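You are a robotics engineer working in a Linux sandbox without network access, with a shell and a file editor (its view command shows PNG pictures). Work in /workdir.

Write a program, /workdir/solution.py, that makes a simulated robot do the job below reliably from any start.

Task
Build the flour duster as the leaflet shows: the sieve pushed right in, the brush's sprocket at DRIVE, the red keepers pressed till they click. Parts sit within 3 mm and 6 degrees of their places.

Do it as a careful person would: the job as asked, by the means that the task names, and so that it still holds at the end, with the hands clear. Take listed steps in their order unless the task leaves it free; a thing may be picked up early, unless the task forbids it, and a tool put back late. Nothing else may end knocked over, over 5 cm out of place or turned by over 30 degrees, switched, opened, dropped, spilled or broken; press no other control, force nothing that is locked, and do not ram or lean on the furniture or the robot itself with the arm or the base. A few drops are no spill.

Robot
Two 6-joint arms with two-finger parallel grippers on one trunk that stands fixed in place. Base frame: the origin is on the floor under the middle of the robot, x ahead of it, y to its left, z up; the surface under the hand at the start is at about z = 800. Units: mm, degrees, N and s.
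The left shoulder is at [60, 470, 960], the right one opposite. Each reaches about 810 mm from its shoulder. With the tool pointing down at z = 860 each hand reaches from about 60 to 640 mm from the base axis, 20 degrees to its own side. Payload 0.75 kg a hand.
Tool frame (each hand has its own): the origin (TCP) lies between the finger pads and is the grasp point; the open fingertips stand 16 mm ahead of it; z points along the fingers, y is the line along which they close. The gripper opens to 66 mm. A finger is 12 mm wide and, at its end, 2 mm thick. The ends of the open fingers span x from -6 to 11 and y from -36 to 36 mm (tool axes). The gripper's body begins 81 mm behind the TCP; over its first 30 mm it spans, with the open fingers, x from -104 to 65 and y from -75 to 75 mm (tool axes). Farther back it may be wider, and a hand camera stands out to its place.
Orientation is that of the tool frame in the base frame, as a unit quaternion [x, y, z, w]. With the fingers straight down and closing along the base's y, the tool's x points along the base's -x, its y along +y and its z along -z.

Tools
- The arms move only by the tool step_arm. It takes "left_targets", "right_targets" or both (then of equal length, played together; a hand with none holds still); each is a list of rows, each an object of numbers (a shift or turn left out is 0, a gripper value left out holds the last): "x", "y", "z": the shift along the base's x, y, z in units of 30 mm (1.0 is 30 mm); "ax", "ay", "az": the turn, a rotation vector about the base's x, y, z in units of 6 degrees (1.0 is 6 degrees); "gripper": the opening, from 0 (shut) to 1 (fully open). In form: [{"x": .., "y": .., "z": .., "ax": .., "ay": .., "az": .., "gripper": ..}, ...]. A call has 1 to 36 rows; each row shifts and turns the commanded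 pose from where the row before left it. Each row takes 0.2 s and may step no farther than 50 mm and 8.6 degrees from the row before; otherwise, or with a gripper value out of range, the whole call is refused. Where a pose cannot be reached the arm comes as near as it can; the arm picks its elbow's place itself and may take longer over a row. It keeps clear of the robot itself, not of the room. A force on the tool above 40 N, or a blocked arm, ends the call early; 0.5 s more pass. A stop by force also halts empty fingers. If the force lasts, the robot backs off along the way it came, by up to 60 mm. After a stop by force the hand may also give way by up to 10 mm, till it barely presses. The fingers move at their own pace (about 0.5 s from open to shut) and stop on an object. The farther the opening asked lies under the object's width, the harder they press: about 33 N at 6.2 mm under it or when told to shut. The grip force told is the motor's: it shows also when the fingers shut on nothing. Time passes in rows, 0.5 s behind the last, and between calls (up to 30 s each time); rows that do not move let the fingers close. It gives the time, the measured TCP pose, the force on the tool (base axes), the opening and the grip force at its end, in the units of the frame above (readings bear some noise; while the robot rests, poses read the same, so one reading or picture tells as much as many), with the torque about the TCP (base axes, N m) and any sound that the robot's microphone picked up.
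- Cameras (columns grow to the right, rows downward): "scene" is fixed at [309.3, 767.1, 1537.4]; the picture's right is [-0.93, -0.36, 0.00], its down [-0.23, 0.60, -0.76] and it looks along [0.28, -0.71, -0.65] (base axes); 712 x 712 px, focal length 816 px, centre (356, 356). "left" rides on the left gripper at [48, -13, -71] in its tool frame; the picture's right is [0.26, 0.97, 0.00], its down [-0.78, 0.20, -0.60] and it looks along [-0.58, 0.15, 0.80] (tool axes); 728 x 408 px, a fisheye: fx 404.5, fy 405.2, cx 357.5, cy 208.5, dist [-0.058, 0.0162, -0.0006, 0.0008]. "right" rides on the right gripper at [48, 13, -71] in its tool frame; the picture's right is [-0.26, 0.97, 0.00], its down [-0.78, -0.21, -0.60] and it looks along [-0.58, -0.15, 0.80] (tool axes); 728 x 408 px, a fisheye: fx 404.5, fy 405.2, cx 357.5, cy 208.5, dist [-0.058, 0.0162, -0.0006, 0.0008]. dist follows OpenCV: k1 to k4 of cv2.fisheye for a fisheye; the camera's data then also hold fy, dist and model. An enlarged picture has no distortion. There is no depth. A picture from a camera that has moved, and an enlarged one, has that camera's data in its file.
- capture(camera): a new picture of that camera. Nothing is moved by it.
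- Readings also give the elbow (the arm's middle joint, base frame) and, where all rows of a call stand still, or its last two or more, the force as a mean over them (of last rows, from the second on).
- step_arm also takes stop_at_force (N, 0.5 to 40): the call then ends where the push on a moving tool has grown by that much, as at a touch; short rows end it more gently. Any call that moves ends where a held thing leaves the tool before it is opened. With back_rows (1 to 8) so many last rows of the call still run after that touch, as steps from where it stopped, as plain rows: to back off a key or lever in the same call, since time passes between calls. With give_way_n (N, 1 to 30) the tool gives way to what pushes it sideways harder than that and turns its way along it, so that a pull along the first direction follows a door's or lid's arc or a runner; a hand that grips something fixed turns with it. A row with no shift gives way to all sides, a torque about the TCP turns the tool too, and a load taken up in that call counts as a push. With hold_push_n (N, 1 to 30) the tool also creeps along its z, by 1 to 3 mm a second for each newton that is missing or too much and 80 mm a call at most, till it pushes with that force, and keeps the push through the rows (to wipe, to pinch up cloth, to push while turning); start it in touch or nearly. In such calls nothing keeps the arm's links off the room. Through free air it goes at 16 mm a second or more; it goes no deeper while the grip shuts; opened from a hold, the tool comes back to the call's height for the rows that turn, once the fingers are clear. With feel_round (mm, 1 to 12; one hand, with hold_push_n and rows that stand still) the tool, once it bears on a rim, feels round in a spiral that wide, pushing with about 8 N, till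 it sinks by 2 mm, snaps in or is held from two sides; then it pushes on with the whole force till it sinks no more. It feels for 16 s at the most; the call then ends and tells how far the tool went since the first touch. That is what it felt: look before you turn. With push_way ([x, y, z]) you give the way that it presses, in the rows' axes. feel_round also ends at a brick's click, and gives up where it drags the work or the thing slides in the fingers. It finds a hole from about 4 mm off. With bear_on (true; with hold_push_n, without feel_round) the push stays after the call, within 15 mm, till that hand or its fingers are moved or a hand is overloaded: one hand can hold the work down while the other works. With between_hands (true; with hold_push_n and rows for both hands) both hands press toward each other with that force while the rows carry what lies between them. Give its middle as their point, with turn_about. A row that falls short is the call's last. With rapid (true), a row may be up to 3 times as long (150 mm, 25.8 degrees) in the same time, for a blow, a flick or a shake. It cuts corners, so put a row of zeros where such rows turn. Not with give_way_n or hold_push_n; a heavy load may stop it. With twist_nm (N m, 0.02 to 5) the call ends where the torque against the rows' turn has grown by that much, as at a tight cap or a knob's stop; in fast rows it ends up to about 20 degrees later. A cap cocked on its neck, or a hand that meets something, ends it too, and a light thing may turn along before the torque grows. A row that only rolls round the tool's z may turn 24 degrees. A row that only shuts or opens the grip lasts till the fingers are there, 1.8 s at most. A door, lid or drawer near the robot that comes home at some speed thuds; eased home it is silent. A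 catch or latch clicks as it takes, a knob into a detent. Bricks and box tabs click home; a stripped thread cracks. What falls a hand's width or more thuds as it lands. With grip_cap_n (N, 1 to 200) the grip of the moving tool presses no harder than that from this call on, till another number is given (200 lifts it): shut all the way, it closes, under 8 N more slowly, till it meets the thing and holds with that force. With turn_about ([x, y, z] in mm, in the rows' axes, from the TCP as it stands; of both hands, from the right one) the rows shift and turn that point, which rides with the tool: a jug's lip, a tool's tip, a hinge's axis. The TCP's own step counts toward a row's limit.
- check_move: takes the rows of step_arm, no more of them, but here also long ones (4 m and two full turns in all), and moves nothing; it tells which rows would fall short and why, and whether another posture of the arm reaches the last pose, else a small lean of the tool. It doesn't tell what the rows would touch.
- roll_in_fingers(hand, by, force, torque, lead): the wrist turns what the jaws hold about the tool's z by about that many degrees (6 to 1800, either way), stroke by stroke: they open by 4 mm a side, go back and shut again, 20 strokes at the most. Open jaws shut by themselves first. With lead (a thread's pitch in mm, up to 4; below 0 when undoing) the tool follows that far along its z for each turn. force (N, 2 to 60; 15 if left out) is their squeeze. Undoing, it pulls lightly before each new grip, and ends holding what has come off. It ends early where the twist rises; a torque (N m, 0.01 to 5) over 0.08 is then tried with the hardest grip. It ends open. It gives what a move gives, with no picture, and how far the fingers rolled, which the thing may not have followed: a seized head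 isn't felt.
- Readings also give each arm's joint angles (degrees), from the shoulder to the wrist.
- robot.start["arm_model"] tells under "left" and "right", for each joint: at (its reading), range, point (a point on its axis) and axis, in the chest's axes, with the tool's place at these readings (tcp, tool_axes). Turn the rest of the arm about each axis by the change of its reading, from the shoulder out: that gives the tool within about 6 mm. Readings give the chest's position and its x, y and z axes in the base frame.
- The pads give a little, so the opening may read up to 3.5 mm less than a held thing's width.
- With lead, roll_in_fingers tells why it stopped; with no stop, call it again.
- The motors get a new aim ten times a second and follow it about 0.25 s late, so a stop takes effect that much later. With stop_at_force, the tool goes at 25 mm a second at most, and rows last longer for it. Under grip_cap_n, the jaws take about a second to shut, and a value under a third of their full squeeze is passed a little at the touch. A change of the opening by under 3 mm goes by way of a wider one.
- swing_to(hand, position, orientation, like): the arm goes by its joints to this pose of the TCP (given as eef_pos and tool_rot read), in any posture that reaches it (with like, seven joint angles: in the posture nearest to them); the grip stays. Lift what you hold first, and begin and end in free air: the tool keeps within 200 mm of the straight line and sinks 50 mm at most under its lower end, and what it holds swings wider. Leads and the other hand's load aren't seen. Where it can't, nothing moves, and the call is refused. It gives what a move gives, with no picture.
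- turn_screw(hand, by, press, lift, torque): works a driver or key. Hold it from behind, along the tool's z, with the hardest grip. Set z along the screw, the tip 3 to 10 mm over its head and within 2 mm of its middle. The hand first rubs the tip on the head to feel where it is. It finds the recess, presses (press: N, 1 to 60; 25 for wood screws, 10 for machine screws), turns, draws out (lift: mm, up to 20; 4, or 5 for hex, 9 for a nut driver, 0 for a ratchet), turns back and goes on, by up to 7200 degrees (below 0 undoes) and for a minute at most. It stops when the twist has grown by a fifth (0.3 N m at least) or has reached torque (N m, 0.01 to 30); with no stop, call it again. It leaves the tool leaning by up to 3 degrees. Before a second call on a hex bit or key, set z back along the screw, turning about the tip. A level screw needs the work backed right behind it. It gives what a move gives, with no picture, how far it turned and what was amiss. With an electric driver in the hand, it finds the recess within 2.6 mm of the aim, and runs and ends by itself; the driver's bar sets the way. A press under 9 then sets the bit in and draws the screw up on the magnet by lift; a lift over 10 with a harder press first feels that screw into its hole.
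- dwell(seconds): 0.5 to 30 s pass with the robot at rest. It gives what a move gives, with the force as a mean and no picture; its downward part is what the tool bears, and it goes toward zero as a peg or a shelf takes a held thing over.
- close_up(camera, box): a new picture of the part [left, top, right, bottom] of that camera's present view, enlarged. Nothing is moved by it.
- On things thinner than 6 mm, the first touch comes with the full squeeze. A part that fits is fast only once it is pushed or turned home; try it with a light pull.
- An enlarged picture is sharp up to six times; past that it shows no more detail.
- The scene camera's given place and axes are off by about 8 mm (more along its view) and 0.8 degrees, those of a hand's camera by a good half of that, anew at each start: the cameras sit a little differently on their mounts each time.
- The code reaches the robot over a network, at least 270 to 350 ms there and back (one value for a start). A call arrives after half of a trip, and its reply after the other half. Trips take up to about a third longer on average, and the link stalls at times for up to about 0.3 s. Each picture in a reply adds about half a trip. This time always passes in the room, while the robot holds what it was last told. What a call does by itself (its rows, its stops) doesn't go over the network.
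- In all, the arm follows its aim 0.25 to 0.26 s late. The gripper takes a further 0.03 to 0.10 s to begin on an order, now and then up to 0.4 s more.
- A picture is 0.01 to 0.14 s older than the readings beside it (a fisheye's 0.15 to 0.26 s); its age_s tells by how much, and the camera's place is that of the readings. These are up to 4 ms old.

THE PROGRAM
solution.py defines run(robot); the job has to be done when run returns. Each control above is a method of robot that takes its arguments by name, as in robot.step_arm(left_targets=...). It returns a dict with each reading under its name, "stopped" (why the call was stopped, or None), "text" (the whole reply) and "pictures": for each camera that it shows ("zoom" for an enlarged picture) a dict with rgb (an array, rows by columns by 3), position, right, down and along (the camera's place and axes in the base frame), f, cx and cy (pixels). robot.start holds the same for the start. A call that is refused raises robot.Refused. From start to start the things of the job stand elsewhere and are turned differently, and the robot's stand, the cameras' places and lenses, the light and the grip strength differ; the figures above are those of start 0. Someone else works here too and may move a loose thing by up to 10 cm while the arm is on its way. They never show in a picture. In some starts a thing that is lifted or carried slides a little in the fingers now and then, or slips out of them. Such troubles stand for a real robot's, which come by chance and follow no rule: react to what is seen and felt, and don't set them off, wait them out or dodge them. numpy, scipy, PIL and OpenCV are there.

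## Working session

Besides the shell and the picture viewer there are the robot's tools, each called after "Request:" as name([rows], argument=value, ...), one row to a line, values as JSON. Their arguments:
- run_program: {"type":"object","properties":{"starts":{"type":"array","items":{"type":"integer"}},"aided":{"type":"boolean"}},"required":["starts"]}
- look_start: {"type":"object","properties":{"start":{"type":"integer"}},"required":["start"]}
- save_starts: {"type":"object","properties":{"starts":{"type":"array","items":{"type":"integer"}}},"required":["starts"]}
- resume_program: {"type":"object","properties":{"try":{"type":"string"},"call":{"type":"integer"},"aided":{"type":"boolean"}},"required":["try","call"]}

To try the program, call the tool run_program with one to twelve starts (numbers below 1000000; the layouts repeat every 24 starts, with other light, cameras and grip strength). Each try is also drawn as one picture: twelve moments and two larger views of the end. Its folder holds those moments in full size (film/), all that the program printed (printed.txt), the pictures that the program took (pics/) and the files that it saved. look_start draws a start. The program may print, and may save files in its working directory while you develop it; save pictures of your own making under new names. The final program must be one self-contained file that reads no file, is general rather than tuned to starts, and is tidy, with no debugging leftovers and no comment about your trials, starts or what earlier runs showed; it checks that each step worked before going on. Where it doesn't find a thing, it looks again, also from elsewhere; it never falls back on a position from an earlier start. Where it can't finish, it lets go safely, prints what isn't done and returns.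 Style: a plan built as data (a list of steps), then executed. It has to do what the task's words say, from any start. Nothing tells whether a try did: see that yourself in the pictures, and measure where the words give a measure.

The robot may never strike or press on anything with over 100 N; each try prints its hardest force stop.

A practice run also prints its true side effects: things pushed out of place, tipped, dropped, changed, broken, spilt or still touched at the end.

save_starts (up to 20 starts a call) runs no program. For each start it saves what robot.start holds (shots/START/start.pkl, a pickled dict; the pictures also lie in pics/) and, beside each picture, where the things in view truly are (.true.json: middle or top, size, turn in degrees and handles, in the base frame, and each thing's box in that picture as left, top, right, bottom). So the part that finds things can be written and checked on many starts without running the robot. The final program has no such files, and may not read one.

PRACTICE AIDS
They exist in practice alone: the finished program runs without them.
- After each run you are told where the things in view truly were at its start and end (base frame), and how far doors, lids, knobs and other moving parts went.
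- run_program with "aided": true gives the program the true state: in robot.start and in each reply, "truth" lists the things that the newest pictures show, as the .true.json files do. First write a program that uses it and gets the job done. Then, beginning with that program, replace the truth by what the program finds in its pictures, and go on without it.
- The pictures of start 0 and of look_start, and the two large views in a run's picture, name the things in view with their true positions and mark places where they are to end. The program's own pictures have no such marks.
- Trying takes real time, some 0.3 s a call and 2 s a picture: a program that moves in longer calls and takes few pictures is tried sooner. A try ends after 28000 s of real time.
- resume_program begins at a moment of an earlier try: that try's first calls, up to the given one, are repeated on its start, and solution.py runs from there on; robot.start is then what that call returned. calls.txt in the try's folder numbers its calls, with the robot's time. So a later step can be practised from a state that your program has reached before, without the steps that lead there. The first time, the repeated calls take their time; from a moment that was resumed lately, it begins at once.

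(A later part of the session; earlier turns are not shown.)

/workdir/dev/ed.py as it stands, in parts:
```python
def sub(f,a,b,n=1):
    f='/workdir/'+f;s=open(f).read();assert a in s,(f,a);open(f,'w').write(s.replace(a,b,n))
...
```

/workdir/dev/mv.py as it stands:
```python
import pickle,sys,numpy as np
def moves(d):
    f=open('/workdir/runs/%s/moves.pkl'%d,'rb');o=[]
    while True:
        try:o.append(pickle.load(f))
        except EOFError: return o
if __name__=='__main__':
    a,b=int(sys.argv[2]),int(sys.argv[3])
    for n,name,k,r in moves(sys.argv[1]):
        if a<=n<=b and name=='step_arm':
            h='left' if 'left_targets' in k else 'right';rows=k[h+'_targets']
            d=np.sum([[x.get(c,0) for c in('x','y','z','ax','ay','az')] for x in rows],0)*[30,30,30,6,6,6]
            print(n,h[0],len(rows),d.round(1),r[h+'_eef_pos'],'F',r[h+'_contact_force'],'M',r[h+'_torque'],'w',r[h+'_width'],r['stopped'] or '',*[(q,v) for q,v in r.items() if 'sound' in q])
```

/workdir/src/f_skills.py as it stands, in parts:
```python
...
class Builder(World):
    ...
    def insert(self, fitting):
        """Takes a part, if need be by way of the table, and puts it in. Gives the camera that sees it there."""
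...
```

Request:
run_program(starts=[0,1,3,4,5,7,10,11,15,16,19,22], aided=true)

```text
start 0: the program ran to its end; ended at 0 s after 0 calls; force stops 0; side effects: none; picture: runs/026_start0/film.png
truly, at the start (base frame, mm): flour duster trough middle [600.0, -22.0, 844.0], turned 129.0 degrees; sieve drawer middle [743.0, 353.0, 821.0], turned -129.0 degrees; shaft bearing middle [356.0, 220.0, 809.0], turned -60.0 degrees; shaft bearing middle [493.0, 164.0, 813.0], turned 103.0 degrees; brush roller middle [521.0, -344.0, 833.0], turned -85.0 degrees; duster lid middle [636.0, -304.0, 824.0], turned -110.0 degrees; bearing keeper middle [511.0, 382.0, 821.0], turned 141.0 degrees; bearing keeper middle [428.0, 252.0, 813.0], turned -37.0 degrees; green parts board middle [640.0, 270.0, 808.0], turned -90.0 degrees
truly, at the end (base frame, mm): flour duster trough middle [600.0, -22.0, 844.0], turned 129.0 degrees; sieve drawer middle [743.0, 353.0, 821.0], turned -129.0 degrees; shaft bearing middle [356.0, 220.0, 809.0], turned -60.0 degrees; shaft bearing middle [493.0, 164.0, 813.0], turned 103.0 degrees; brush roller middle [521.0, -344.0, 833.0], turned -85.0 degrees; duster lid middle [636.0, -304.0, 824.0], turned -110.0 degrees; bearing keeper middle [511.0, 382.0, 821.0], turned 141.0 degrees; bearing keeper middle [428.0, 252.0, 813.0], turned -37.0 degrees; green parts board middle [640.0, 270.0, 808.0], turned -90.0 degrees
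~^^^^^^^^^^^^^^^^^^^^^^^^^^^^^^^^^^^^^^^^^^^^^^^^^^^^^^^^^^^^^^
  File "/workdir/dev/hooks.py", line 49, in g
    t=time.process_time();r=f(*a,**k)
                            ~^^^^^^^^
  File "/workdir/runs/026_start0/src/d_arm.py", line 177, in follow
    haste = np.abs(target - before)[:3].max() * 7 / (min(before[2], target[2], 100) - 18).clip(8)
                                                    ^^^^^^^^^^^^^^^^^^^^^^^^^^^^^^^^^^^^^^^^^^
AttributeError: 'int' object has no attribute 'clip'

start 1: the program ran to its end; ended at 0 s after 0 calls; force stops 0; side effects: none; picture: runs/026_start1/film.png
truly, at the start (base frame, mm): flour duster trough middle [617.0, 7.0, 844.0], turned 176.0 degrees; sieve drawer middle [711.0, 320.0, 824.0], turned -90.0 degrees; shaft bearing middle [462.0, 277.0, 809.0], turned 163.0 degrees; shaft bearing middle [540.0, 241.0, 817.0], turned 155.0 degrees; brush roller middle [530.0, -245.0, 833.0], turned -101.0 degrees; duster lid middle [666.0, -322.0, 824.0], turned -72.0 degrees; bearing keeper middle [566.0, 343.0, 821.0], turned 76.0 degrees; bearing keeper middle [542.0, 144.0, 813.0], turned 69.0 degrees; green parts board middle [640.0, 320.0, 808.0], turned -90.0 degrees
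truly, at the end (base frame, mm): flour duster trough middle [617.0, 7.0, 844.0], turned 176.0 degrees; sieve drawer middle [711.0, 320.0, 824.0], turned -90.0 degrees; shaft bearing middle [462.0, 277.0, 809.0], turned 163.0 degrees; shaft bearing middle [540.0, 241.0, 817.0], turned 155.0 degrees; brush roller middle [530.0, -245.0, 833.0], turned -101.0 degrees; duster lid middle [666.0, -322.0, 824.0], turned -72.0 degrees; bearing keeper middle [566.0, 343.0, 821.0], turned 76.0 degrees; bearing keeper middle [542.0, 144.0, 813.0], turned 69.0 degrees; green parts board middle [640.0, 320.0, 808.0], turned -90.0 degrees
~^^^^^^^^^^^^^^^^^^^^^^^^^^^^^^^^^^^^^^^^^^^^^^^^^^^^^^^^^^^^^^
  File "/workdir/dev/hooks.py", line 49, in g
    t=time.process_time();r=f(*a,**k)
                            ~^^^^^^^^
  File "/workdir/runs/026_start1/src/d_arm.py", line 177, in follow
    haste = np.abs(target - before)[:3].max() * 7 / (min(before[2], target[2], 100) - 18).clip(8)
                                                    ^^^^^^^^^^^^^^^^^^^^^^^^^^^^^^^^^^^^^^^^^^
AttributeError: 'int' object has no attribute 'clip'

start 3: the program ran to its end; ended at 0 s after 0 calls; force stops 0; side effects: none; picture: runs/026_start3/film.png
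truly, at the start (base frame, mm): flour duster trough middle [618.0, 59.0, 844.0], turned 11.0 degrees; sieve drawer middle [703.0, 358.0, 824.0], turned -87.0 degrees; shaft bearing middle [492.0, 250.0, 814.0], turned -52.0 degrees; shaft bearing middle [555.0, 244.0, 817.0], turned -125.0 degrees; brush roller middle [551.0, -259.0, 833.0], turned -91.0 degrees; duster lid middle [677.0, -195.0, 824.0], turned 62.0 degrees; bearing keeper middle [377.0, 341.0, 813.0], turned -11.0 degrees; bearing keeper middle [489.0, 348.0, 819.0], turned -78.0 degrees; green parts board middle [632.0, 354.0, 808.0], turned -87.0 degrees
truly, at the end (base frame, mm): flour duster trough middle [618.0, 59.0, 844.0], turned 11.0 degrees; sieve drawer middle [703.0, 358.0, 824.0], turned -87.0 degrees; shaft bearing middle [492.0, 250.0, 814.0], turned -52.0 degrees; shaft bearing middle [555.0, 244.0, 817.0], turned -125.0 degrees; brush roller middle [551.0, -259.0, 833.0], turned -91.0 degrees; duster lid middle [677.0, -195.0, 824.0], turned 62.0 degrees; bearing keeper middle [377.0, 341.0, 813.0], turned -11.0 degrees; bearing keeper middle [489.0, 348.0, 819.0], turned -78.0 degrees; green parts board middle [632.0, 354.0, 808.0], turned -87.0 degrees
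~^^^^^^^^^^^^^^^^^^^^^^^^^^^^^^^^^^^^^^^^^^^^^^^^^^^^^^^^^^^^^^
  File "/workdir/dev/hooks.py", line 49, in g
    t=time.process_time();r=f(*a,**k)
                            ~^^^^^^^^
  File "/workdir/runs/026_start3/src/d_arm.py", line 177, in follow
    haste = np.abs(target - before)[:3].max() * 7 / (min(before[2], target[2], 100) - 18).clip(8)
                                                    ^^^^^^^^^^^^^^^^^^^^^^^^^^^^^^^^^^^^^^^^^^
AttributeError: 'int' object has no attribute 'clip'

start 4: the program ran to its end; ended at 0 s after 0 calls; force stops 0; side effects: none; picture: runs/026_start4/film.png
truly, at the start (base frame, mm): flour duster trough middle [655.0, -67.0, 844.0], turned -104.0 degrees; sieve drawer middle [742.0, 265.0, 824.0], turned -90.0 degrees; shaft bearing middle [502.0, 199.0, 816.0], turned -65.0 degrees; brush roller middle [511.0, -418.0, 833.0], turned -82.0 degrees; duster lid middle [507.0, -138.0, 816.0], turned -87.0 degrees; bearing keeper middle [428.0, 134.0, 813.0], turned -180.0 degrees; bearing keeper middle [575.0, 161.0, 821.0], turned -171.0 degrees; tool box lid middle [570.0, 835.0, 975.0], turned to -0.0 degrees (shut 0.0, open 100.0); steel tool box middle [575.0, 844.0, 885.0], turned -90.0 degrees; dial middle [540.0, 500.0, 848.0], turned to 0.0 degrees (shut 0.0, open 355.0); kitchen timer middle [540.0, 500.0, 817.0], turned -90.0 degrees
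truly, at the end (base frame, mm): flour duster trough middle [655.0, -67.0, 844.0], turned -104.0 degrees; sieve drawer middle [742.0, 265.0, 824.0], turned -90.0 degrees; shaft bearing middle [502.0, 199.0, 816.0], turned -65.0 degrees; brush roller middle [511.0, -418.0, 833.0], turned -82.0 degrees; duster lid middle [507.0, -138.0, 816.0], turned -87.0 degrees; bearing keeper middle [428.0, 134.0, 813.0], turned -180.0 degrees; bearing keeper middle [575.0, 161.0, 821.0], turned -171.0 degrees; tool box lid middle [570.0, 835.0, 975.0], turned to -0.0 degrees (shut 0.0, open 100.0); steel tool box middle [575.0, 844.0, 885.0], turned -90.0 degrees; dial middle [540.0, 500.0, 848.0], turned to 0.0 degrees (shut 0.0, open 355.0); kitchen timer middle [540.0, 500.0, 817.0], turned -90.0 degrees
truly, parts that move: tool box lid turns from 0 (shut) to 100 (open) degrees: -0 at the start, -0 to -0 on the way, -0 at the end; dial turns from 0 (shut) to 355 (open) degrees: 0 at the start, 0 to 0 on the way, 0 at the end
~^^^^^^^^^^^^^^^^^^^^^^^^^^^^^^^^^^^^^^^^^^^^^^^^^^^^^^^^^^^^^^
  File "/workdir/dev/hooks.py", line 49, in g
    t=time.process_time();r=f(*a,**k)
                            ~^^^^^^^^
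  File "/workdir/runs/026_start4/src/d_arm.py", line 177, in follow
    haste = np.abs(target - before)[:3].max() * 7 / (min(before[2], target[2], 100) - 18).clip(8)
                                                    ^^^^^^^^^^^^^^^^^^^^^^^^^^^^^^^^^^^^^^^^^^
AttributeError: 'int' object has no attribute 'clip'

start 5: the program ran to its end; ended at 0 s after 0 calls; force stops 0; side effects: none; picture: runs/026_start5/film.png
truly, at the start (base frame, mm): flour duster trough middle [523.0, -130.0, 844.0], turned 9.0 degrees; sieve drawer middle [721.0, 310.0, 824.0], turned 91.0 degrees; shaft bearing middle [630.0, 380.0, 817.0], turned -23.0 degrees; shaft bearing middle [626.0, 52.0, 809.0], turned 102.0 degrees; brush roller middle [551.0, -383.0, 833.0], turned -89.0 degrees; duster lid middle [708.0, -438.0, 824.0], turned -116.0 degrees; bearing keeper middle [551.0, 257.0, 821.0], turned -148.0 degrees; bearing keeper middle [651.0, 123.0, 808.0], turned 29.0 degrees; tool box lid middle [570.0, 835.0, 975.0], turned to -0.0 degrees (shut 0.0, open 100.0); steel tool box middle [575.0, 844.0, 885.0], turned -90.0 degrees
truly, at the end (base frame, mm): flour duster trough middle [523.0, -130.0, 844.0], turned 9.0 degrees; sieve drawer middle [721.0, 310.0, 824.0], turned 91.0 degrees; shaft bearing middle [630.0, 380.0, 817.0], turned -23.0 degrees; shaft bearing middle [626.0, 52.0, 809.0], turned 102.0 degrees; brush roller middle [551.0, -383.0, 833.0], turned -89.0 degrees; duster lid middle [708.0, -438.0, 824.0], turned -116.0 degrees; bearing keeper middle [551.0, 257.0, 821.0], turned -148.0 degrees; bearing keeper middle [651.0, 123.0, 808.0], turned 29.0 degrees; tool box lid middle [570.0, 835.0, 975.0], turned to -0.0 degrees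 (shut 0.0, open 100.0); steel tool box middle [575.0, 844.0, 885.0], turned -90.0 degrees
truly, parts that move: tool box lid turns from 0 (shut) to 100 (open) degrees: -0 at the start, -0 to -0 on the way, -0 at the end
~^^^^^^^^^^^^^^^^^^^^^^^^^^^^^^^^^^^^^^^^^^^^^^^^^^^^^^^^^^^^^^
  File "/workdir/dev/hooks.py", line 49, in g
    t=time.process_time();r=f(*a,**k)
                            ~^^^^^^^^
  File "/workdir/runs/026_start5/src/d_arm.py", line 177, in follow
    haste = np.abs(target - before)[:3].max() * 7 / (min(before[2], target[2], 100) - 18).clip(8)
                                                    ^^^^^^^^^^^^^^^^^^^^^^^^^^^^^^^^^^^^^^^^^^
AttributeError: 'int' object has no attribute 'clip'

start 7: the program ran to its end; ended at 0 s after 0 calls; force stops 0; side effects: none; picture: runs/026_start7/film.png
truly, at the start (base frame, mm): flour duster trough middle [430.0, -90.0, 844.0], turned 4.0 degrees; sieve drawer middle [742.0, 261.0, 824.0], turned 20.0 degrees; shaft bearing middle [550.0, 178.0, 817.0], turned -12.0 degrees; shaft bearing middle [459.0, 25.0, 809.0], turned 128.0 degrees; brush roller middle [566.0, -364.0, 833.0], turned -90.0 degrees; duster lid middle [437.0, -285.0, 816.0], turned 96.0 degrees; bearing keeper middle [396.0, 135.0, 813.0], turned -32.0 degrees; bearing keeper middle [452.0, 202.0, 813.0], turned -8.0 degrees
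truly, at the end (base frame, mm): flour duster trough middle [430.0, -90.0, 844.0], turned 4.0 degrees; sieve drawer middle [742.0, 261.0, 824.0], turned 20.0 degrees; shaft bearing middle [550.0, 178.0, 817.0], turned -12.0 degrees; shaft bearing middle [459.0, 25.0, 809.0], turned 128.0 degrees; brush roller middle [566.0, -364.0, 833.0], turned -90.0 degrees; duster lid middle [437.0, -285.0, 816.0], turned 96.0 degrees; bearing keeper middle [396.0, 135.0, 813.0], turned -32.0 degrees; bearing keeper middle [452.0, 202.0, 813.0], turned -8.0 degrees
~^^^^^^^^^^^^^^^^^^^^^^^^^^^^^^^^^^^^^^^^^^^^^^^^^^^^^^^^^^^^^^
  File "/workdir/dev/hooks.py", line 49, in g
    t=time.process_time();r=f(*a,**k)
                            ~^^^^^^^^
  File "/workdir/runs/026_start7/src/d_arm.py", line 177, in follow
    haste = np.abs(target - before)[:3].max() * 7 / (min(before[2], target[2], 100) - 18).clip(8)
                                                    ^^^^^^^^^^^^^^^^^^^^^^^^^^^^^^^^^^^^^^^^^^
AttributeError: 'int' object has no attribute 'clip'

start 10: the program ran to its end; ended at 0 s after 0 calls; force stops 0; side effects: none; picture: runs/026_start10/film.png
truly, at the start (base frame, mm): flour duster trough middle [403.0, 59.0, 844.0], turned 33.0 degrees; sieve drawer middle [441.0, 306.0, 812.0], turned -17.0 degrees; shaft bearing middle [567.0, 21.0, 809.0], turned 175.0 degrees; shaft bearing middle [582.0, 86.0, 809.0], turned 177.0 degrees; brush roller middle [515.0, -231.0, 833.0], turned -82.0 degrees; duster lid middle [650.0, -242.0, 824.0], turned 140.0 degrees; bearing keeper middle [593.0, 343.0, 821.0], turned 96.0 degrees; bearing keeper middle [607.0, 168.0, 813.0], turned 119.0 degrees; green fittings board middle [588.0,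 -217.0, 818.0], turned -82.0 degrees; green parts board middle [622.0, 361.0, 808.0], turned -84.0 degrees
truly, at the end (base frame, mm): flour duster trough middle [403.0, 59.0, 844.0], turned 33.0 degrees; sieve drawer middle [441.0, 306.0, 812.0], turned -17.0 degrees; shaft bearing middle [567.0, 21.0, 809.0], turned 175.0 degrees; shaft bearing middle [582.0, 86.0, 809.0], turned 177.0 degrees; brush roller middle [515.0, -231.0, 833.0], turned -82.0 degrees; duster lid middle [650.0, -242.0, 824.0], turned 140.0 degrees; bearing keeper middle [593.0, 343.0, 821.0], turned 96.0 degrees; bearing keeper middle [607.0, 168.0, 813.0], turned 119.0 degrees; green fittings board middle [588.0, -217.0, 818.0], turned -82.0 degrees; green parts board middle [622.0, 361.0, 808.0], turned -84.0 degrees
^^^^^^^^^^^^^^^^^^^^^^^^^^^^^^^^^^^^^^^^^^^^^^^^^^^^^^^^^^^^^^
  File "/workdir/dev/hooks.py", line 49, in g
    t=time.process_time();r=f(*a,**k)
                            ~^^^^^^^^
  File "/workdir/runs/026_start10/src/d_arm.py", line 177, in follow
    haste = np.abs(target - before)[:3].max() * 7 / (min(before[2], target[2], 100) - 18).clip(8)
                                                    ^^^^^^^^^^^^^^^^^^^^^^^^^^^^^^^^^^^^^^^^^^
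AttributeError: 'int' object has no attribute 'clip'

start 11: the program ran to its end; ended at 0 s after 0 calls; force stops 0; side effects: none; picture: runs/026_start11/film.png
truly, at the start (base frame, mm): flour duster trough middle [655.0, 8.0, 844.0], turned -89.0 degrees; sieve drawer middle [700.0, 339.0, 824.0], turned -84.0 degrees; shaft bearing middle [492.0, 204.0, 808.0], turned -130.0 degrees; shaft bearing middle [529.0, 114.0, 809.0], turned 122.0 degrees; brush roller middle [533.0, -331.0, 833.0], turned -74.0 degrees; duster lid middle [632.0, -305.0, 824.0], turned -95.0 degrees; bearing keeper middle [515.0, 309.0, 821.0], turned 76.0 degrees; bearing keeper middle [561.0, 213.0, 821.0], turned -52.0 degrees; green parts board middle [630.0, 331.0, 808.0], turned -84.0 degrees
truly, at the end (base frame, mm): flour duster trough middle [655.0, 8.0, 844.0], turned -89.0 degrees; sieve drawer middle [700.0, 339.0, 824.0], turned -84.0 degrees; shaft bearing middle [492.0, 204.0, 808.0], turned -130.0 degrees; shaft bearing middle [529.0, 114.0, 809.0], turned 122.0 degrees; brush roller middle [533.0, -331.0, 833.0], turned -74.0 degrees; duster lid middle [632.0, -305.0, 824.0], turned -95.0 degrees; bearing keeper middle [515.0, 309.0, 821.0], turned 76.0 degrees; bearing keeper middle [561.0, 213.0, 821.0], turned -52.0 degrees; green parts board middle [630.0, 331.0, 808.0], turned -84.0 degrees
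^^^^^^^^^^^^^^^^^^^^^^^^^^^^^^^^^^^^^^^^^^^^^^^^^^^^^^^^^^^^^^
  File "/workdir/dev/hooks.py", line 49, in g
    t=time.process_time();r=f(*a,**k)
                            ~^^^^^^^^
  File "/workdir/runs/026_start11/src/d_arm.py", line 177, in follow
    haste = np.abs(target - before)[:3].max() * 7 / (min(before[2], target[2], 100) - 18).clip(8)
                                                    ^^^^^^^^^^^^^^^^^^^^^^^^^^^^^^^^^^^^^^^^^^
AttributeError: 'int' object has no attribute 'clip'

start 15: the program ran to its end; ended at 0 s after 0 calls; force stops 0; side effects: none; picture: runs/026_start15/film.png
truly, at the start (base frame, mm): flour duster trough middle [668.0, -67.0, 844.0], turned -84.0 degrees; sieve drawer middle [711.0, 220.0, 824.0], turned -90.0 degrees; shaft bearing middle [630.0, 333.0, 817.0], turned -87.0 degrees; shaft bearing middle [556.0, -145.0, 809.0], turned 38.0 degrees; brush roller middle [511.0, -376.0, 833.0], turned -87.0 degrees; duster lid middle [601.0, -419.0, 824.0], turned 90.0 degrees; bearing keeper middle [410.0, 87.0, 813.0], turned 34.0 degrees; bearing keeper middle [482.0, 123.0, 808.0], turned -115.0 degrees; green fittings board middle [585.0, -368.0, 818.0], turned -87.0 degrees
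truly, at the end (base frame, mm): flour duster trough middle [668.0, -67.0, 844.0], turned -84.0 degrees; sieve drawer middle [711.0, 220.0, 824.0], turned -90.0 degrees; shaft bearing middle [630.0, 333.0, 817.0], turned -87.0 degrees; shaft bearing middle [556.0, -145.0, 809.0], turned 38.0 degrees; brush roller middle [511.0, -376.0, 833.0], turned -87.0 degrees; duster lid middle [601.0, -419.0, 824.0], turned 90.0 degrees; bearing keeper middle [410.0, 87.0, 813.0], turned 34.0 degrees; bearing keeper middle [482.0, 123.0, 808.0], turned -115.0 degrees; green fittings board middle [585.0, -368.0, 818.0], turned -87.0 degrees
^^^^^^^^^^^^^^^^^^^^^^^^^^^^^^^^^^^^^^^^^^^^^^^^^^^^^^^^^^^^^^
  File "/workdir/dev/hooks.py", line 49, in g
    t=time.process_time();r=f(*a,**k)
                            ~^^^^^^^^
  File "/workdir/runs/026_start15/src/d_arm.py", line 177, in follow
    haste = np.abs(target - before)[:3].max() * 7 / (min(before[2], target[2], 100) - 18).clip(8)
                                                    ^^^^^^^^^^^^^^^^^^^^^^^^^^^^^^^^^^^^^^^^^^
AttributeError: 'int' object has no attribute 'clip'

start 16: the program ran to its end; ended at 0 s after 0 calls; force stops 0; side effects: none; picture: runs/026_start16/film.png
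truly, at the start (base frame, mm): flour duster trough middle [684.0, 75.0, 844.0], turned 156.0 degrees; sieve drawer middle [543.0, 498.0, 814.0], turned -172.0 degrees; shaft bearing middle [499.0, 98.0, 809.0], turned 20.0 degrees; shaft bearing middle [585.0, 213.0, 809.0], turned 25.0 degrees; brush roller middle [571.0, -262.0, 833.0], turned -82.0 degrees; duster lid middle [742.0, -301.0, 824.0], turned -96.0 degrees; bearing keeper middle [634.0, 386.0, 821.0], turned 99.0 degrees; bearing keeper middle [502.0, 181.0, 813.0], turned -115.0 degrees; green parts board middle [690.0, 379.0, 808.0], turned -91.0 degrees
truly, at the end (base frame, mm): flour duster trough middle [684.0, 75.0, 844.0], turned 156.0 degrees; sieve drawer middle [543.0, 498.0, 814.0], turned -172.0 degrees; shaft bearing middle [499.0, 98.0, 809.0], turned 20.0 degrees; shaft bearing middle [585.0, 213.0, 809.0], turned 25.0 degrees; brush roller middle [571.0, -262.0, 833.0], turned -82.0 degrees; duster lid middle [742.0, -301.0, 824.0], turned -96.0 degrees; bearing keeper middle [634.0, 386.0, 821.0], turned 99.0 degrees; bearing keeper middle [502.0, 181.0, 813.0], turned -115.0 degrees; green parts board middle [690.0, 379.0, 808.0], turned -91.0 degrees
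^^^^^^^^^^^^^^^^^^^^^^^^^^^^^^^^^^^^^^^^^^^^^^^^^^^^^^^^^^^^^^
  File "/workdir/dev/hooks.py", line 49, in g
    t=time.process_time();r=f(*a,**k)
                            ~^^^^^^^^
  File "/workdir/runs/026_start16/src/d_arm.py", line 177, in follow
    haste = np.abs(target - before)[:3].max() * 7 / (min(before[2], target[2], 100) - 18).clip(8)
                                                    ^^^^^^^^^^^^^^^^^^^^^^^^^^^^^^^^^^^^^^^^^^
AttributeError: 'int' object has no attribute 'clip'

start 19: the program ran to its end; ended at 0 s after 0 calls; force stops 0; side effects: none; picture: runs/026_start19/film.png
truly, at the start (base frame, mm): flour duster trough middle [470.0, -84.0, 844.0], turned 163.0 degrees; sieve drawer middle [697.0, 144.0, 822.0], turned -92.0 degrees; shaft bearing middle [351.0, 298.0, 809.0], turned -112.0 degrees; shaft bearing middle [488.0, 249.0, 808.0], turned 2.0 degrees; brush roller middle [528.0, -354.0, 833.0], turned -100.0 degrees; duster lid middle [696.0, -461.0, 824.0], turned -81.0 degrees; bearing keeper middle [411.0, 236.0, 813.0], turned -123.0 degrees; bearing keeper middle [390.0, 53.0, 813.0], turned -55.0 degrees; green parts board middle [640.0, 220.0, 808.0], turned -90.0 degrees; dial middle [540.0, 500.0, 848.0], turned to 0.0 degrees (shut 0.0, open 355.0); kitchen timer middle [540.0, 500.0, 817.0], turned -90.0 degrees; green fittings board middle [602.0, -363.0, 818.0], turned -100.0 degrees
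truly, at the end (base frame, mm): flour duster trough middle [470.0, -84.0, 844.0], turned 163.0 degrees; sieve drawer middle [697.0, 144.0, 822.0], turned -92.0 degrees; shaft bearing middle [351.0, 298.0, 809.0], turned -112.0 degrees; shaft bearing middle [488.0, 249.0, 808.0], turned 2.0 degrees; brush roller middle [528.0, -354.0, 833.0], turned -100.0 degrees; duster lid middle [696.0, -461.0, 824.0], turned -81.0 degrees; bearing keeper middle [411.0, 236.0, 813.0], turned -123.0 degrees; bearing keeper middle [390.0, 53.0, 813.0], turned -55.0 degrees; green parts board middle [640.0, 220.0, 808.0], turned -90.0 degrees; dial middle [540.0, 500.0, 848.0], turned to 0.0 degrees (shut 0.0, open 355.0); kitchen timer middle [540.0, 500.0, 817.0], turned -90.0 degrees; green fittings board middle [602.0, -363.0, 818.0], turned -100.0 degrees
truly, parts that move: dial turns from 0 (shut) to 355 (open) degrees: 0 at the start, 0 to 0 on the way, 0 at the end
^^^^^^^^^^^^^^^^^^^^^^^^^^^^^^^^^^^^^^^^^^^^^^^^^^^^^^^^^^^^^^
  File "/workdir/dev/hooks.py", line 49, in g
    t=time.process_time();r=f(*a,**k)
                            ~^^^^^^^^
  File "/workdir/runs/026_start19/src/d_arm.py", line 177, in follow
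    haste = np.abs(target - before)[:3].max() * 7 / (min(before[2], target[2], 100) - 18).clip(8)
                                                    ^^^^^^^^^^^^^^^^^^^^^^^^^^^^^^^^^^^^^^^^^^
AttributeError: 'int' object has no attribute 'clip'

start 22: the program ran to its end; ended at 0 s after 0 calls; force stops 0; side effects: none; picture: runs/026_start22/film.png
truly, at the start (base frame, mm): flour duster trough middle [537.0, 83.0, 844.0], turned 138.0 degrees; sieve drawer middle [791.0, 392.0, 824.0], turned 25.0 degrees; shaft bearing middle [594.0, 470.0, 817.0], turned -6.0 degrees; shaft bearing middle [635.0, 347.0, 817.0], turned -31.0 degrees; brush roller middle [564.0, -281.0, 833.0], turned -78.0 degrees; duster lid middle [722.0, -300.0, 824.0], turned -141.0 degrees; bearing keeper middle [531.0, 419.0, 808.0], turned -91.0 degrees; bearing keeper middle [560.0, 344.0, 821.0], turned -19.0 degrees
truly, at the end (base frame, mm): flour duster trough middle [537.0, 83.0, 844.0], turned 138.0 degrees; sieve drawer middle [791.0, 392.0, 824.0], turned 25.0 degrees; shaft bearing middle [594.0, 470.0, 817.0], turned -6.0 degrees; shaft bearing middle [635.0, 347.0, 817.0], turned -31.0 degrees; brush roller middle [564.0, -281.0, 833.0], turned -78.0 degrees; duster lid middle [722.0, -300.0, 824.0], turned -141.0 degrees; bearing keeper middle [531.0, 419.0, 808.0], turned -91.0 degrees; bearing keeper middle [560.0, 344.0, 821.0], turned -19.0 degrees
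^^^^^^^^^^^^^^^^^^^^^^^^^^^^^^^^^^^^^^^^^^^^^^^^^^^^^^^^^^^^^^
  File "/workdir/dev/hooks.py", line 49, in g
    t=time.process_time();r=f(*a,**k)
                            ~^^^^^^^^
  File "/workdir/runs/026_start22/src/d_arm.py", line 177, in follow
    haste = np.abs(target - before)[:3].max() * 7 / (min(before[2], target[2], 100) - 18).clip(8)
                                                    ^^^^^^^^^^^^^^^^^^^^^^^^^^^^^^^^^^^^^^^^^^
AttributeError: 'int' object has no attribute 'clip'
```

```bash
cd /workdir; python - <<'EOF'
import sys; sys.path.insert(0,'/workdir/dev')
from ed import *
sub('src/d_arm.py',"(min(before[2], target[2], 100) - 18).clip(8)","np.clip(min(before[2], target[2]) - 18, 8, 82)")
EOF
python -m pyflakes --version; python -m pylint --version 2>/dev/null | head -1; rm -rf runs/026_*
```

```text
python3.13: No module named pyflakes
```

Request:
run_program(starts=[1,22], aided=true)

```text
start 1: the program ran to its end; ended at 569 s after 233 calls; force stops 0; side effects: none; picture: runs/027_start1/film.png
truly, at the start (base frame, mm): flour duster trough middle [617.0, 7.0, 844.0], turned 176.0 degrees; sieve drawer middle [711.0, 320.0, 824.0], turned -90.0 degrees; shaft bearing middle [462.0, 277.0, 809.0], turned 163.0 degrees; shaft bearing middle [540.0, 241.0, 817.0], turned 155.0 degrees; brush roller middle [530.0, -245.0, 833.0], turned -101.0 degrees; duster lid middle [666.0, -322.0, 824.0], turned -72.0 degrees; bearing keeper middle [566.0, 343.0, 821.0], turned 76.0 degrees; bearing keeper middle [542.0, 144.0, 813.0], turned 69.0 degrees; green parts board middle [640.0, 320.0, 808.0], turned -90.0 degrees
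truly, at the end (base frame, mm): flour duster trough middle [385.0, 54.0, 844.0], turned -146.0 degrees; sieve drawer middle [371.0, 73.0, 837.0], turned -146.0 degrees; shaft bearing middle [307.0, 1.0, 851.0], turned -146.0 degrees; brush roller middle [382.0, 51.0, 856.0], turned -146.0 degrees; duster lid middle [384.0, 53.0, 896.0], turned 34.0 degrees; bearing keeper middle [463.0, 106.0, 874.0], turned 34.0 degrees; bearing keeper middle [307.0, 1.0, 874.0], turned 34.0 degrees
truly, parts that move: dial turns from 0 (shut) to 355 (open) degrees: 0 at the start, 0 to 0 on the way, 0 at the end

start 22: the program ran to its end; ended at 662 s after 285 calls; force stops 0; side effects: none; picture: runs/027_start22/film.png
truly, at the start (base frame, mm): flour duster trough middle [537.0, 83.0, 844.0], turned 138.0 degrees; sieve drawer middle [791.0, 392.0, 824.0], turned 25.0 degrees; shaft bearing middle [594.0, 470.0, 817.0], turned -6.0 degrees; shaft bearing middle [635.0, 347.0, 817.0], turned -31.0 degrees; brush roller middle [564.0, -281.0, 833.0], turned -78.0 degrees; duster lid middle [722.0, -300.0, 824.0], turned -141.0 degrees; bearing keeper middle [531.0, 419.0, 808.0], turned -91.0 degrees; bearing keeper middle [560.0, 344.0, 821.0], turned -19.0 degrees
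truly, at the end (base frame, mm): flour duster trough middle [424.0, 56.0, 844.0], turned -146.0 degrees; sieve drawer middle [412.0, 77.0, 837.0], turned -146.0 degrees; shaft bearing middle [502.0, 108.0, 851.0], turned 34.0 degrees; shaft bearing middle [347.0, 3.0, 851.0], turned -146.0 degrees; brush roller middle [421.0, 53.0, 856.0], turned -146.0 degrees; duster lid middle [425.0, 56.0, 896.0], turned -146.0 degrees; bearing keeper middle [502.0, 108.0, 874.0], turned -146.0 degrees; bearing keeper middle [346.0, 3.0, 874.0], turned -146.0 degrees
truly, parts that move: dial turns from 0 (shut) to 355 (open) degrees: 0 at the start, 0 to 0 on the way, 0 at the end
```

```bash
cd /workdir; for s in 1 22; do echo "== $s"; grep -h "PRINT\|Traceback\|Error\|STOPPED\|cpu\|home_in\|MISFIT\|SOUND\|CENTRE\|AGAIN\|== step" runs/027_start$s/trace.txt; done
```

```text
== 1
[0 0s] == step 0 align the left camera
[2 3s] == step 1 align the right camera
[4 7s] == step 2 measure the arms
[15 33s] PRINT measure the arms: the views of the trough disagree
[38 101s] == step 3 find the parts
[48 109s] == step 4 bring the trough within reach
[53 148s]   home_in True 3 [-1.7  0.1 -0.5] [-0.2 -0.3  0.1]
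[64 170s] == step 5 push the sieve in
[77 203s]   home_in True 2 [-0.5 -0.4 -1. ] [-0.1  0.3  0.1]
[84 218s]   MISFIT [-0.1  2.2] [1.  0.1 1.9 0.1 1.  0.2]
[84 218s] == step 6 seat the bearing opposite DRIVE
[107 274s]   home_in True 10 [-0.2  0.2  0.8] [-0.2 -0.  -0.2]
[113 283s]   MISFIT [0.5 0.3] [-0.   0.3  0.5  0.5  0.   0.2]
[113 283s] == step 7 seat the bearing at DRIVE
[129 321s]   home_in True 2 [-0.1 -0.3  0.6] [ 0.1 -0.3  0. ]
[135 330s]   MISFIT [-0.3  1.1] [-0.4  1.  -0.3  0.1 -0.7 -0.4]
[135 330s] == step 8 lay the brush in
[152 377s]   home_in True 3 [-0.7  1.9  3.2] [ 0.1 -0.1 -0.1]
[160 400s]   MISFIT [-0.2  0.9] [ 0.2  0.9 -0.2 -0.   0.4 -0.2]
[160 400s] == step 9 click in the keeper opposite DRIVE
[173 433s]   home_in True 2 [ 0.  -0.1  0.8] [ 0.2 -0.2  0.3]
[175 437s] SOUND snap
[179 442s]   MISFIT [0.5 0.2] [ 0.2 -0.1  0.5 -0.1  0.  -0.1]
[179 442s] == step 10 click in the keeper at DRIVE
[194 475s]   home_in True 5 [0.4 0.1 0. ] [ 0.3 -0.2 -0.2]
[196 478s] SOUND snap
[200 484s]   MISFIT [0.4 0.2] [ 0.1 -0.2  0.4 -0.2 -0.  -0.1]
[200 484s] == step 11 check that the sieve is still right in
[202 488s]   MISFIT [0.9 1.1] [ 1.1 -1.   0.4 -1.3 -1.1  0.3]
[202 488s] == step 12 put the lid on
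[223 542s]   home_in True 5 [-0.4  0.1  2.9] [ 0.  -0.2  0. ]
[232 563s]   MISFIT [0.7 0.7] [ 0.7  0.1  0.7 -0.6  0.   0.2]
[232 563s] == step 13 take the hands away
[233 569s] == step 14 end
[233 569s] cpu 133
== 22
[0 0s] == step 0 align the left camera
[2 3s] == step 1 align the right camera
[4 8s] == step 2 measure the arms
[26 78s] == step 3 find the parts
[36 86s] == step 4 bring the trough within reach
[44 127s]   home_in True 6 [1.2 0.4 1.5] [ 0.2  0.3 -0.3]
[55 147s] == step 5 push the sieve in
[67 169s] STOPPED stopped in row 1 (left hand): the held thing left the tool; the commanded pose is now the measured one
[67 169s] PRINT push the sieve in: the left arm did not get there: stopped in row 1 (left hand): the held thing left the tool; the commanded pose is now the measured one
[104 248s]   home_in True 2 [0.4 0.1 0.6] [-0.1 -0.2 -0.1]
[111 262s]   MISFIT [0.2 2.1] [-0.3 -0.2  2.1  0.1 -0.4  0.3]
[111 262s] == step 6 seat the bearing opposite DRIVE
[133 314s]   home_in True 8 [0.1 0.4 0.8] [-0.  -0.1 -0.3]
[139 323s]   MISFIT [-0.4  0.6] [ 0.   0.4 -0.4  0.9 -0.2 -0.4]
[139 323s] == step 7 seat the bearing at DRIVE
[153 359s]   home_in True 2 [-0.   0.1  1. ] [ 0.   0.2 -0.2]
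[159 368s]   MISFIT [1.4 0.5] [ 0.2 -0.4  1.4 -0.7  0.2  0.3]
[159 368s] == step 8 lay the brush in
[177 416s]   home_in True 2 [ 0.1  0.3 -0.1] [ 0.2 -0.1  0.2]
[185 438s]   MISFIT [-0.3  0.8] [ 0.   0.8 -0.2 -0.1  0.7 -0.1]
[185 438s] == step 9 click in the keeper opposite DRIVE
[225 529s]   home_in True 9 [-0.6 -0.6  0.8] [0.1 0.1 0.1]
[227 533s] SOUND snap
[231 538s]   MISFIT [-0.   0.6] [ 0.3 -0.6 -0.  -0.3  0.1 -0.2]
[231 538s] == step 10 click in the keeper at DRIVE
[246 573s]   home_in True 5 [0.4 0.3 0.2] [-0.1  0.3 -0. ]
[248 576s] SOUND snap
[252 582s]   MISFIT [0.2 0.4] [ 0.3 -0.4  0.2 -0.4 -0.1  0.2]
[252 582s] == step 11 check that the sieve is still right in
[254 586s]   MISFIT [0.8 1.1] [-0.7 -0.9  0.8 -0.7 -0.9  0.3]
[254 586s] == step 12 put the lid on
[274 636s]   home_in True 2 [-0.  -0.5 -0. ] [-0.1 -0.  -0.2]
[284 655s]   MISFIT [1.1 0.6] [ 0.4 -0.2  1.1 -0.2  0.5 -0.2]
[284 655s] == step 13 take the hands away
[285 662s] == step 14 end
[285 662s] cpu 131
```

```bash
cd /workdir; sed -n '/== step 5/,/\[7[0-9] /p' runs/027_start22/trace.txt | head -30; echo; sed -n '/== step 2/,/PRINT/p' runs/027_start1/trace.txt | cut -c1-200; python dev/mv.py 027_start22 60 68 2>&1 | cut -c1-220 | tail -12
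```

```text
[55 147s] == step 5 push the sieve in
[57 154s] spot sieve left 1.90 (795.1 388.9 16.8 y24.5 t0.8) err [ 4.1 -3.  -0.2] y-0 tilt 0 0.9s
[57 154s] move_aside 0.4s
[57 154s] take sieve left w3 pad [-72.   -8.8  12. ] tilt 44 q [-18.  57.  51.  42.  45. -66.]
[59 158s] refine sieve edges 0.60 rating 1.00 (795.9 388.1 16.5 y24.6 t0.3) moved 1.2 0.5 err [ 4.9 -3.9 -0.5] y-0 tilt 0
[61 161s]   reach 1 [ 0.1  0.2 -1.3] (2,)
[62 163s]   push lag [1.1 1.2 0.9] F [-15.8, 4.1, 2.3] w 17.4
[64 165s]   reach 2 [ 1.7  1.2 -1.6] (1.3, 2)
[65 166s]   took w 2.7
[66 168s] set_down sieve (405.0 420.0 -0.5 y-120.0 t0.0) q [ 18.  40.  90. -28.  87. 148.]
[67 169s] STOPPED stopped in row 1 (left hand): the held thing left the tool; the commanded pose is now the measured one
[67 169s] PRINT push the sieve in: the left arm did not get there: stopped in row 1 (left hand): the held thing left the tool; the commanded pose is now the measured one
[72 180s] spot trough right 1.75 (426.7 53.4 0.2 y-146.1 t0.6) err [ 1.9 -1.2  0.2] y-0 tilt 0 1.5s

[4 7s] == step 2 measure the arms
[8 13s] spot trough scene 1.92 (615.3 0.3 -3.5 y176.4 t0.2) err [-1.7 -6.8 -3.5] y0 tilt 0 1.1s
[9 13s] spot trough scene 1.87 (615.3 0.3 -3.4 y176.4 t0.2) err [-1.7 -6.8 -3.4] y0 tilt 0 1.0s
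[9 13s] calib 0.02 [0. 0. 0. 0. 0. 0.] [0. 0. 0. 0. 0. 0.] (615.8 -2.8 0.0 y176.4 t0.0) 0.2s
[11 22s] spot trough left 1.69 (615.8 11.1 -7.7 y176.7 t1.5) err [-0.5  3.1 -7.7] y1 tilt 0 1.3s
[11 22s] calib 0.05 [-0.4 -0.1 -0.1 -0.9 -1.1  0.6] [-0.  0.  0. -0.  0.  0.] (618.6 0.5 0.0 y176.5 t0.0) 0.4s
[13 27s] spot trough left 1.76 (618.6 0.2 3.1 y176.5 t0.5) err [ 1.3 -6.5  3.1] y0 tilt 0 1.1s
[13 27s] calib 0.18 [-0.  -0.  -0.  -1.3 -1.2  1.2] [ 0. -0.  0.  0. -0. -0.] (619.8 2.5 0.0 y176.4 t0.0) 0.6s
[15 33s] spot trough left 1.64 (664.5 36.5 2.0 y-5.4 t0.6) err [ 2.5 -8.   2. ] y180 tilt 0 1.6s
[15 33s] calib 9.24 [ 4.4 -1.6  2.9 -2.4  1.7  6.8] [ 0. -0. -0. -0. -0. -0.] (648.5 46.1 0.0 y175.1 t0.0) 1.2s
[15 33s] PRINT measure the arms: the views of the trough disagree
60 l 3 [ 14.7   9.6 -13.7   0.5  -0.5   1.2] [711.5, 357.5, 848.8] F [-14.4, 5.1, 1.8] M [-0.02, -0.1, -0.14] w 17.4 
61 l 2 [ 0.1 -5.  -0.2 -0.1  0.1 -0.1] [713.0, 355.2, 847.8] F [-14.9, 5.3, 1.7] M [0.0, -0.19, -0.12] w 17.4 
62 l 4 [ 12.8   8.5 -13.7  -0.2  -0.1   0.1] [723.8, 359.6, 833.5] F [-15.8, 4.1, 2.3] M [0.1, 0.02, 0.03] w 17.4 
63 l 2 [ 1.7  1.   0.7 -0.2 -0.  -0.3] [726.7, 359.5, 834.0] F [-16.7, 5.1, 2.9] M [0.03, -0.1, -0.08] w 17.4 
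64 l 2 [ 0.5  1.2 10.5 -0.2 -1.1  0.3] [727.8, 360.8, 834.1] F [13.2, -4.9, -2.2] M [0.0, 0.14, 0.12] w 17.4 
65 l 1 [0 0 0 0 0 0] [727.8, 361.0, 833.7] F [15.1, -5.4, -0.3] M [-0.04, 0.26, 0.13] w 2.7 
66 l 3 [ 1.3 -1.4 25.9 -0.2 -0.3 -0.1] [725.9, 361.6, 846.5] F [3.1, -0.9, -5.7] M [-0.02, -0.07, -0.06] w 3.4 
67 l 35 [-295.6  129.3  -16.   -64.9   55.8 -120.2] [726.4, 361.7, 851.2] F [-4.5, 1.8, 0.3] M [-0.05, 0.06, 0.04] w 0.0 stopped in row 1 (left hand): the held thing left the tool; the commanded pose is now the measured 
68 l 1 [0. 0. 0. 0. 0. 0.] [726.4, 361.7, 851.2] F [-3.0, 1.2, 1.3] M [-0.01, 0.07, 0.07] w 0.0 
```

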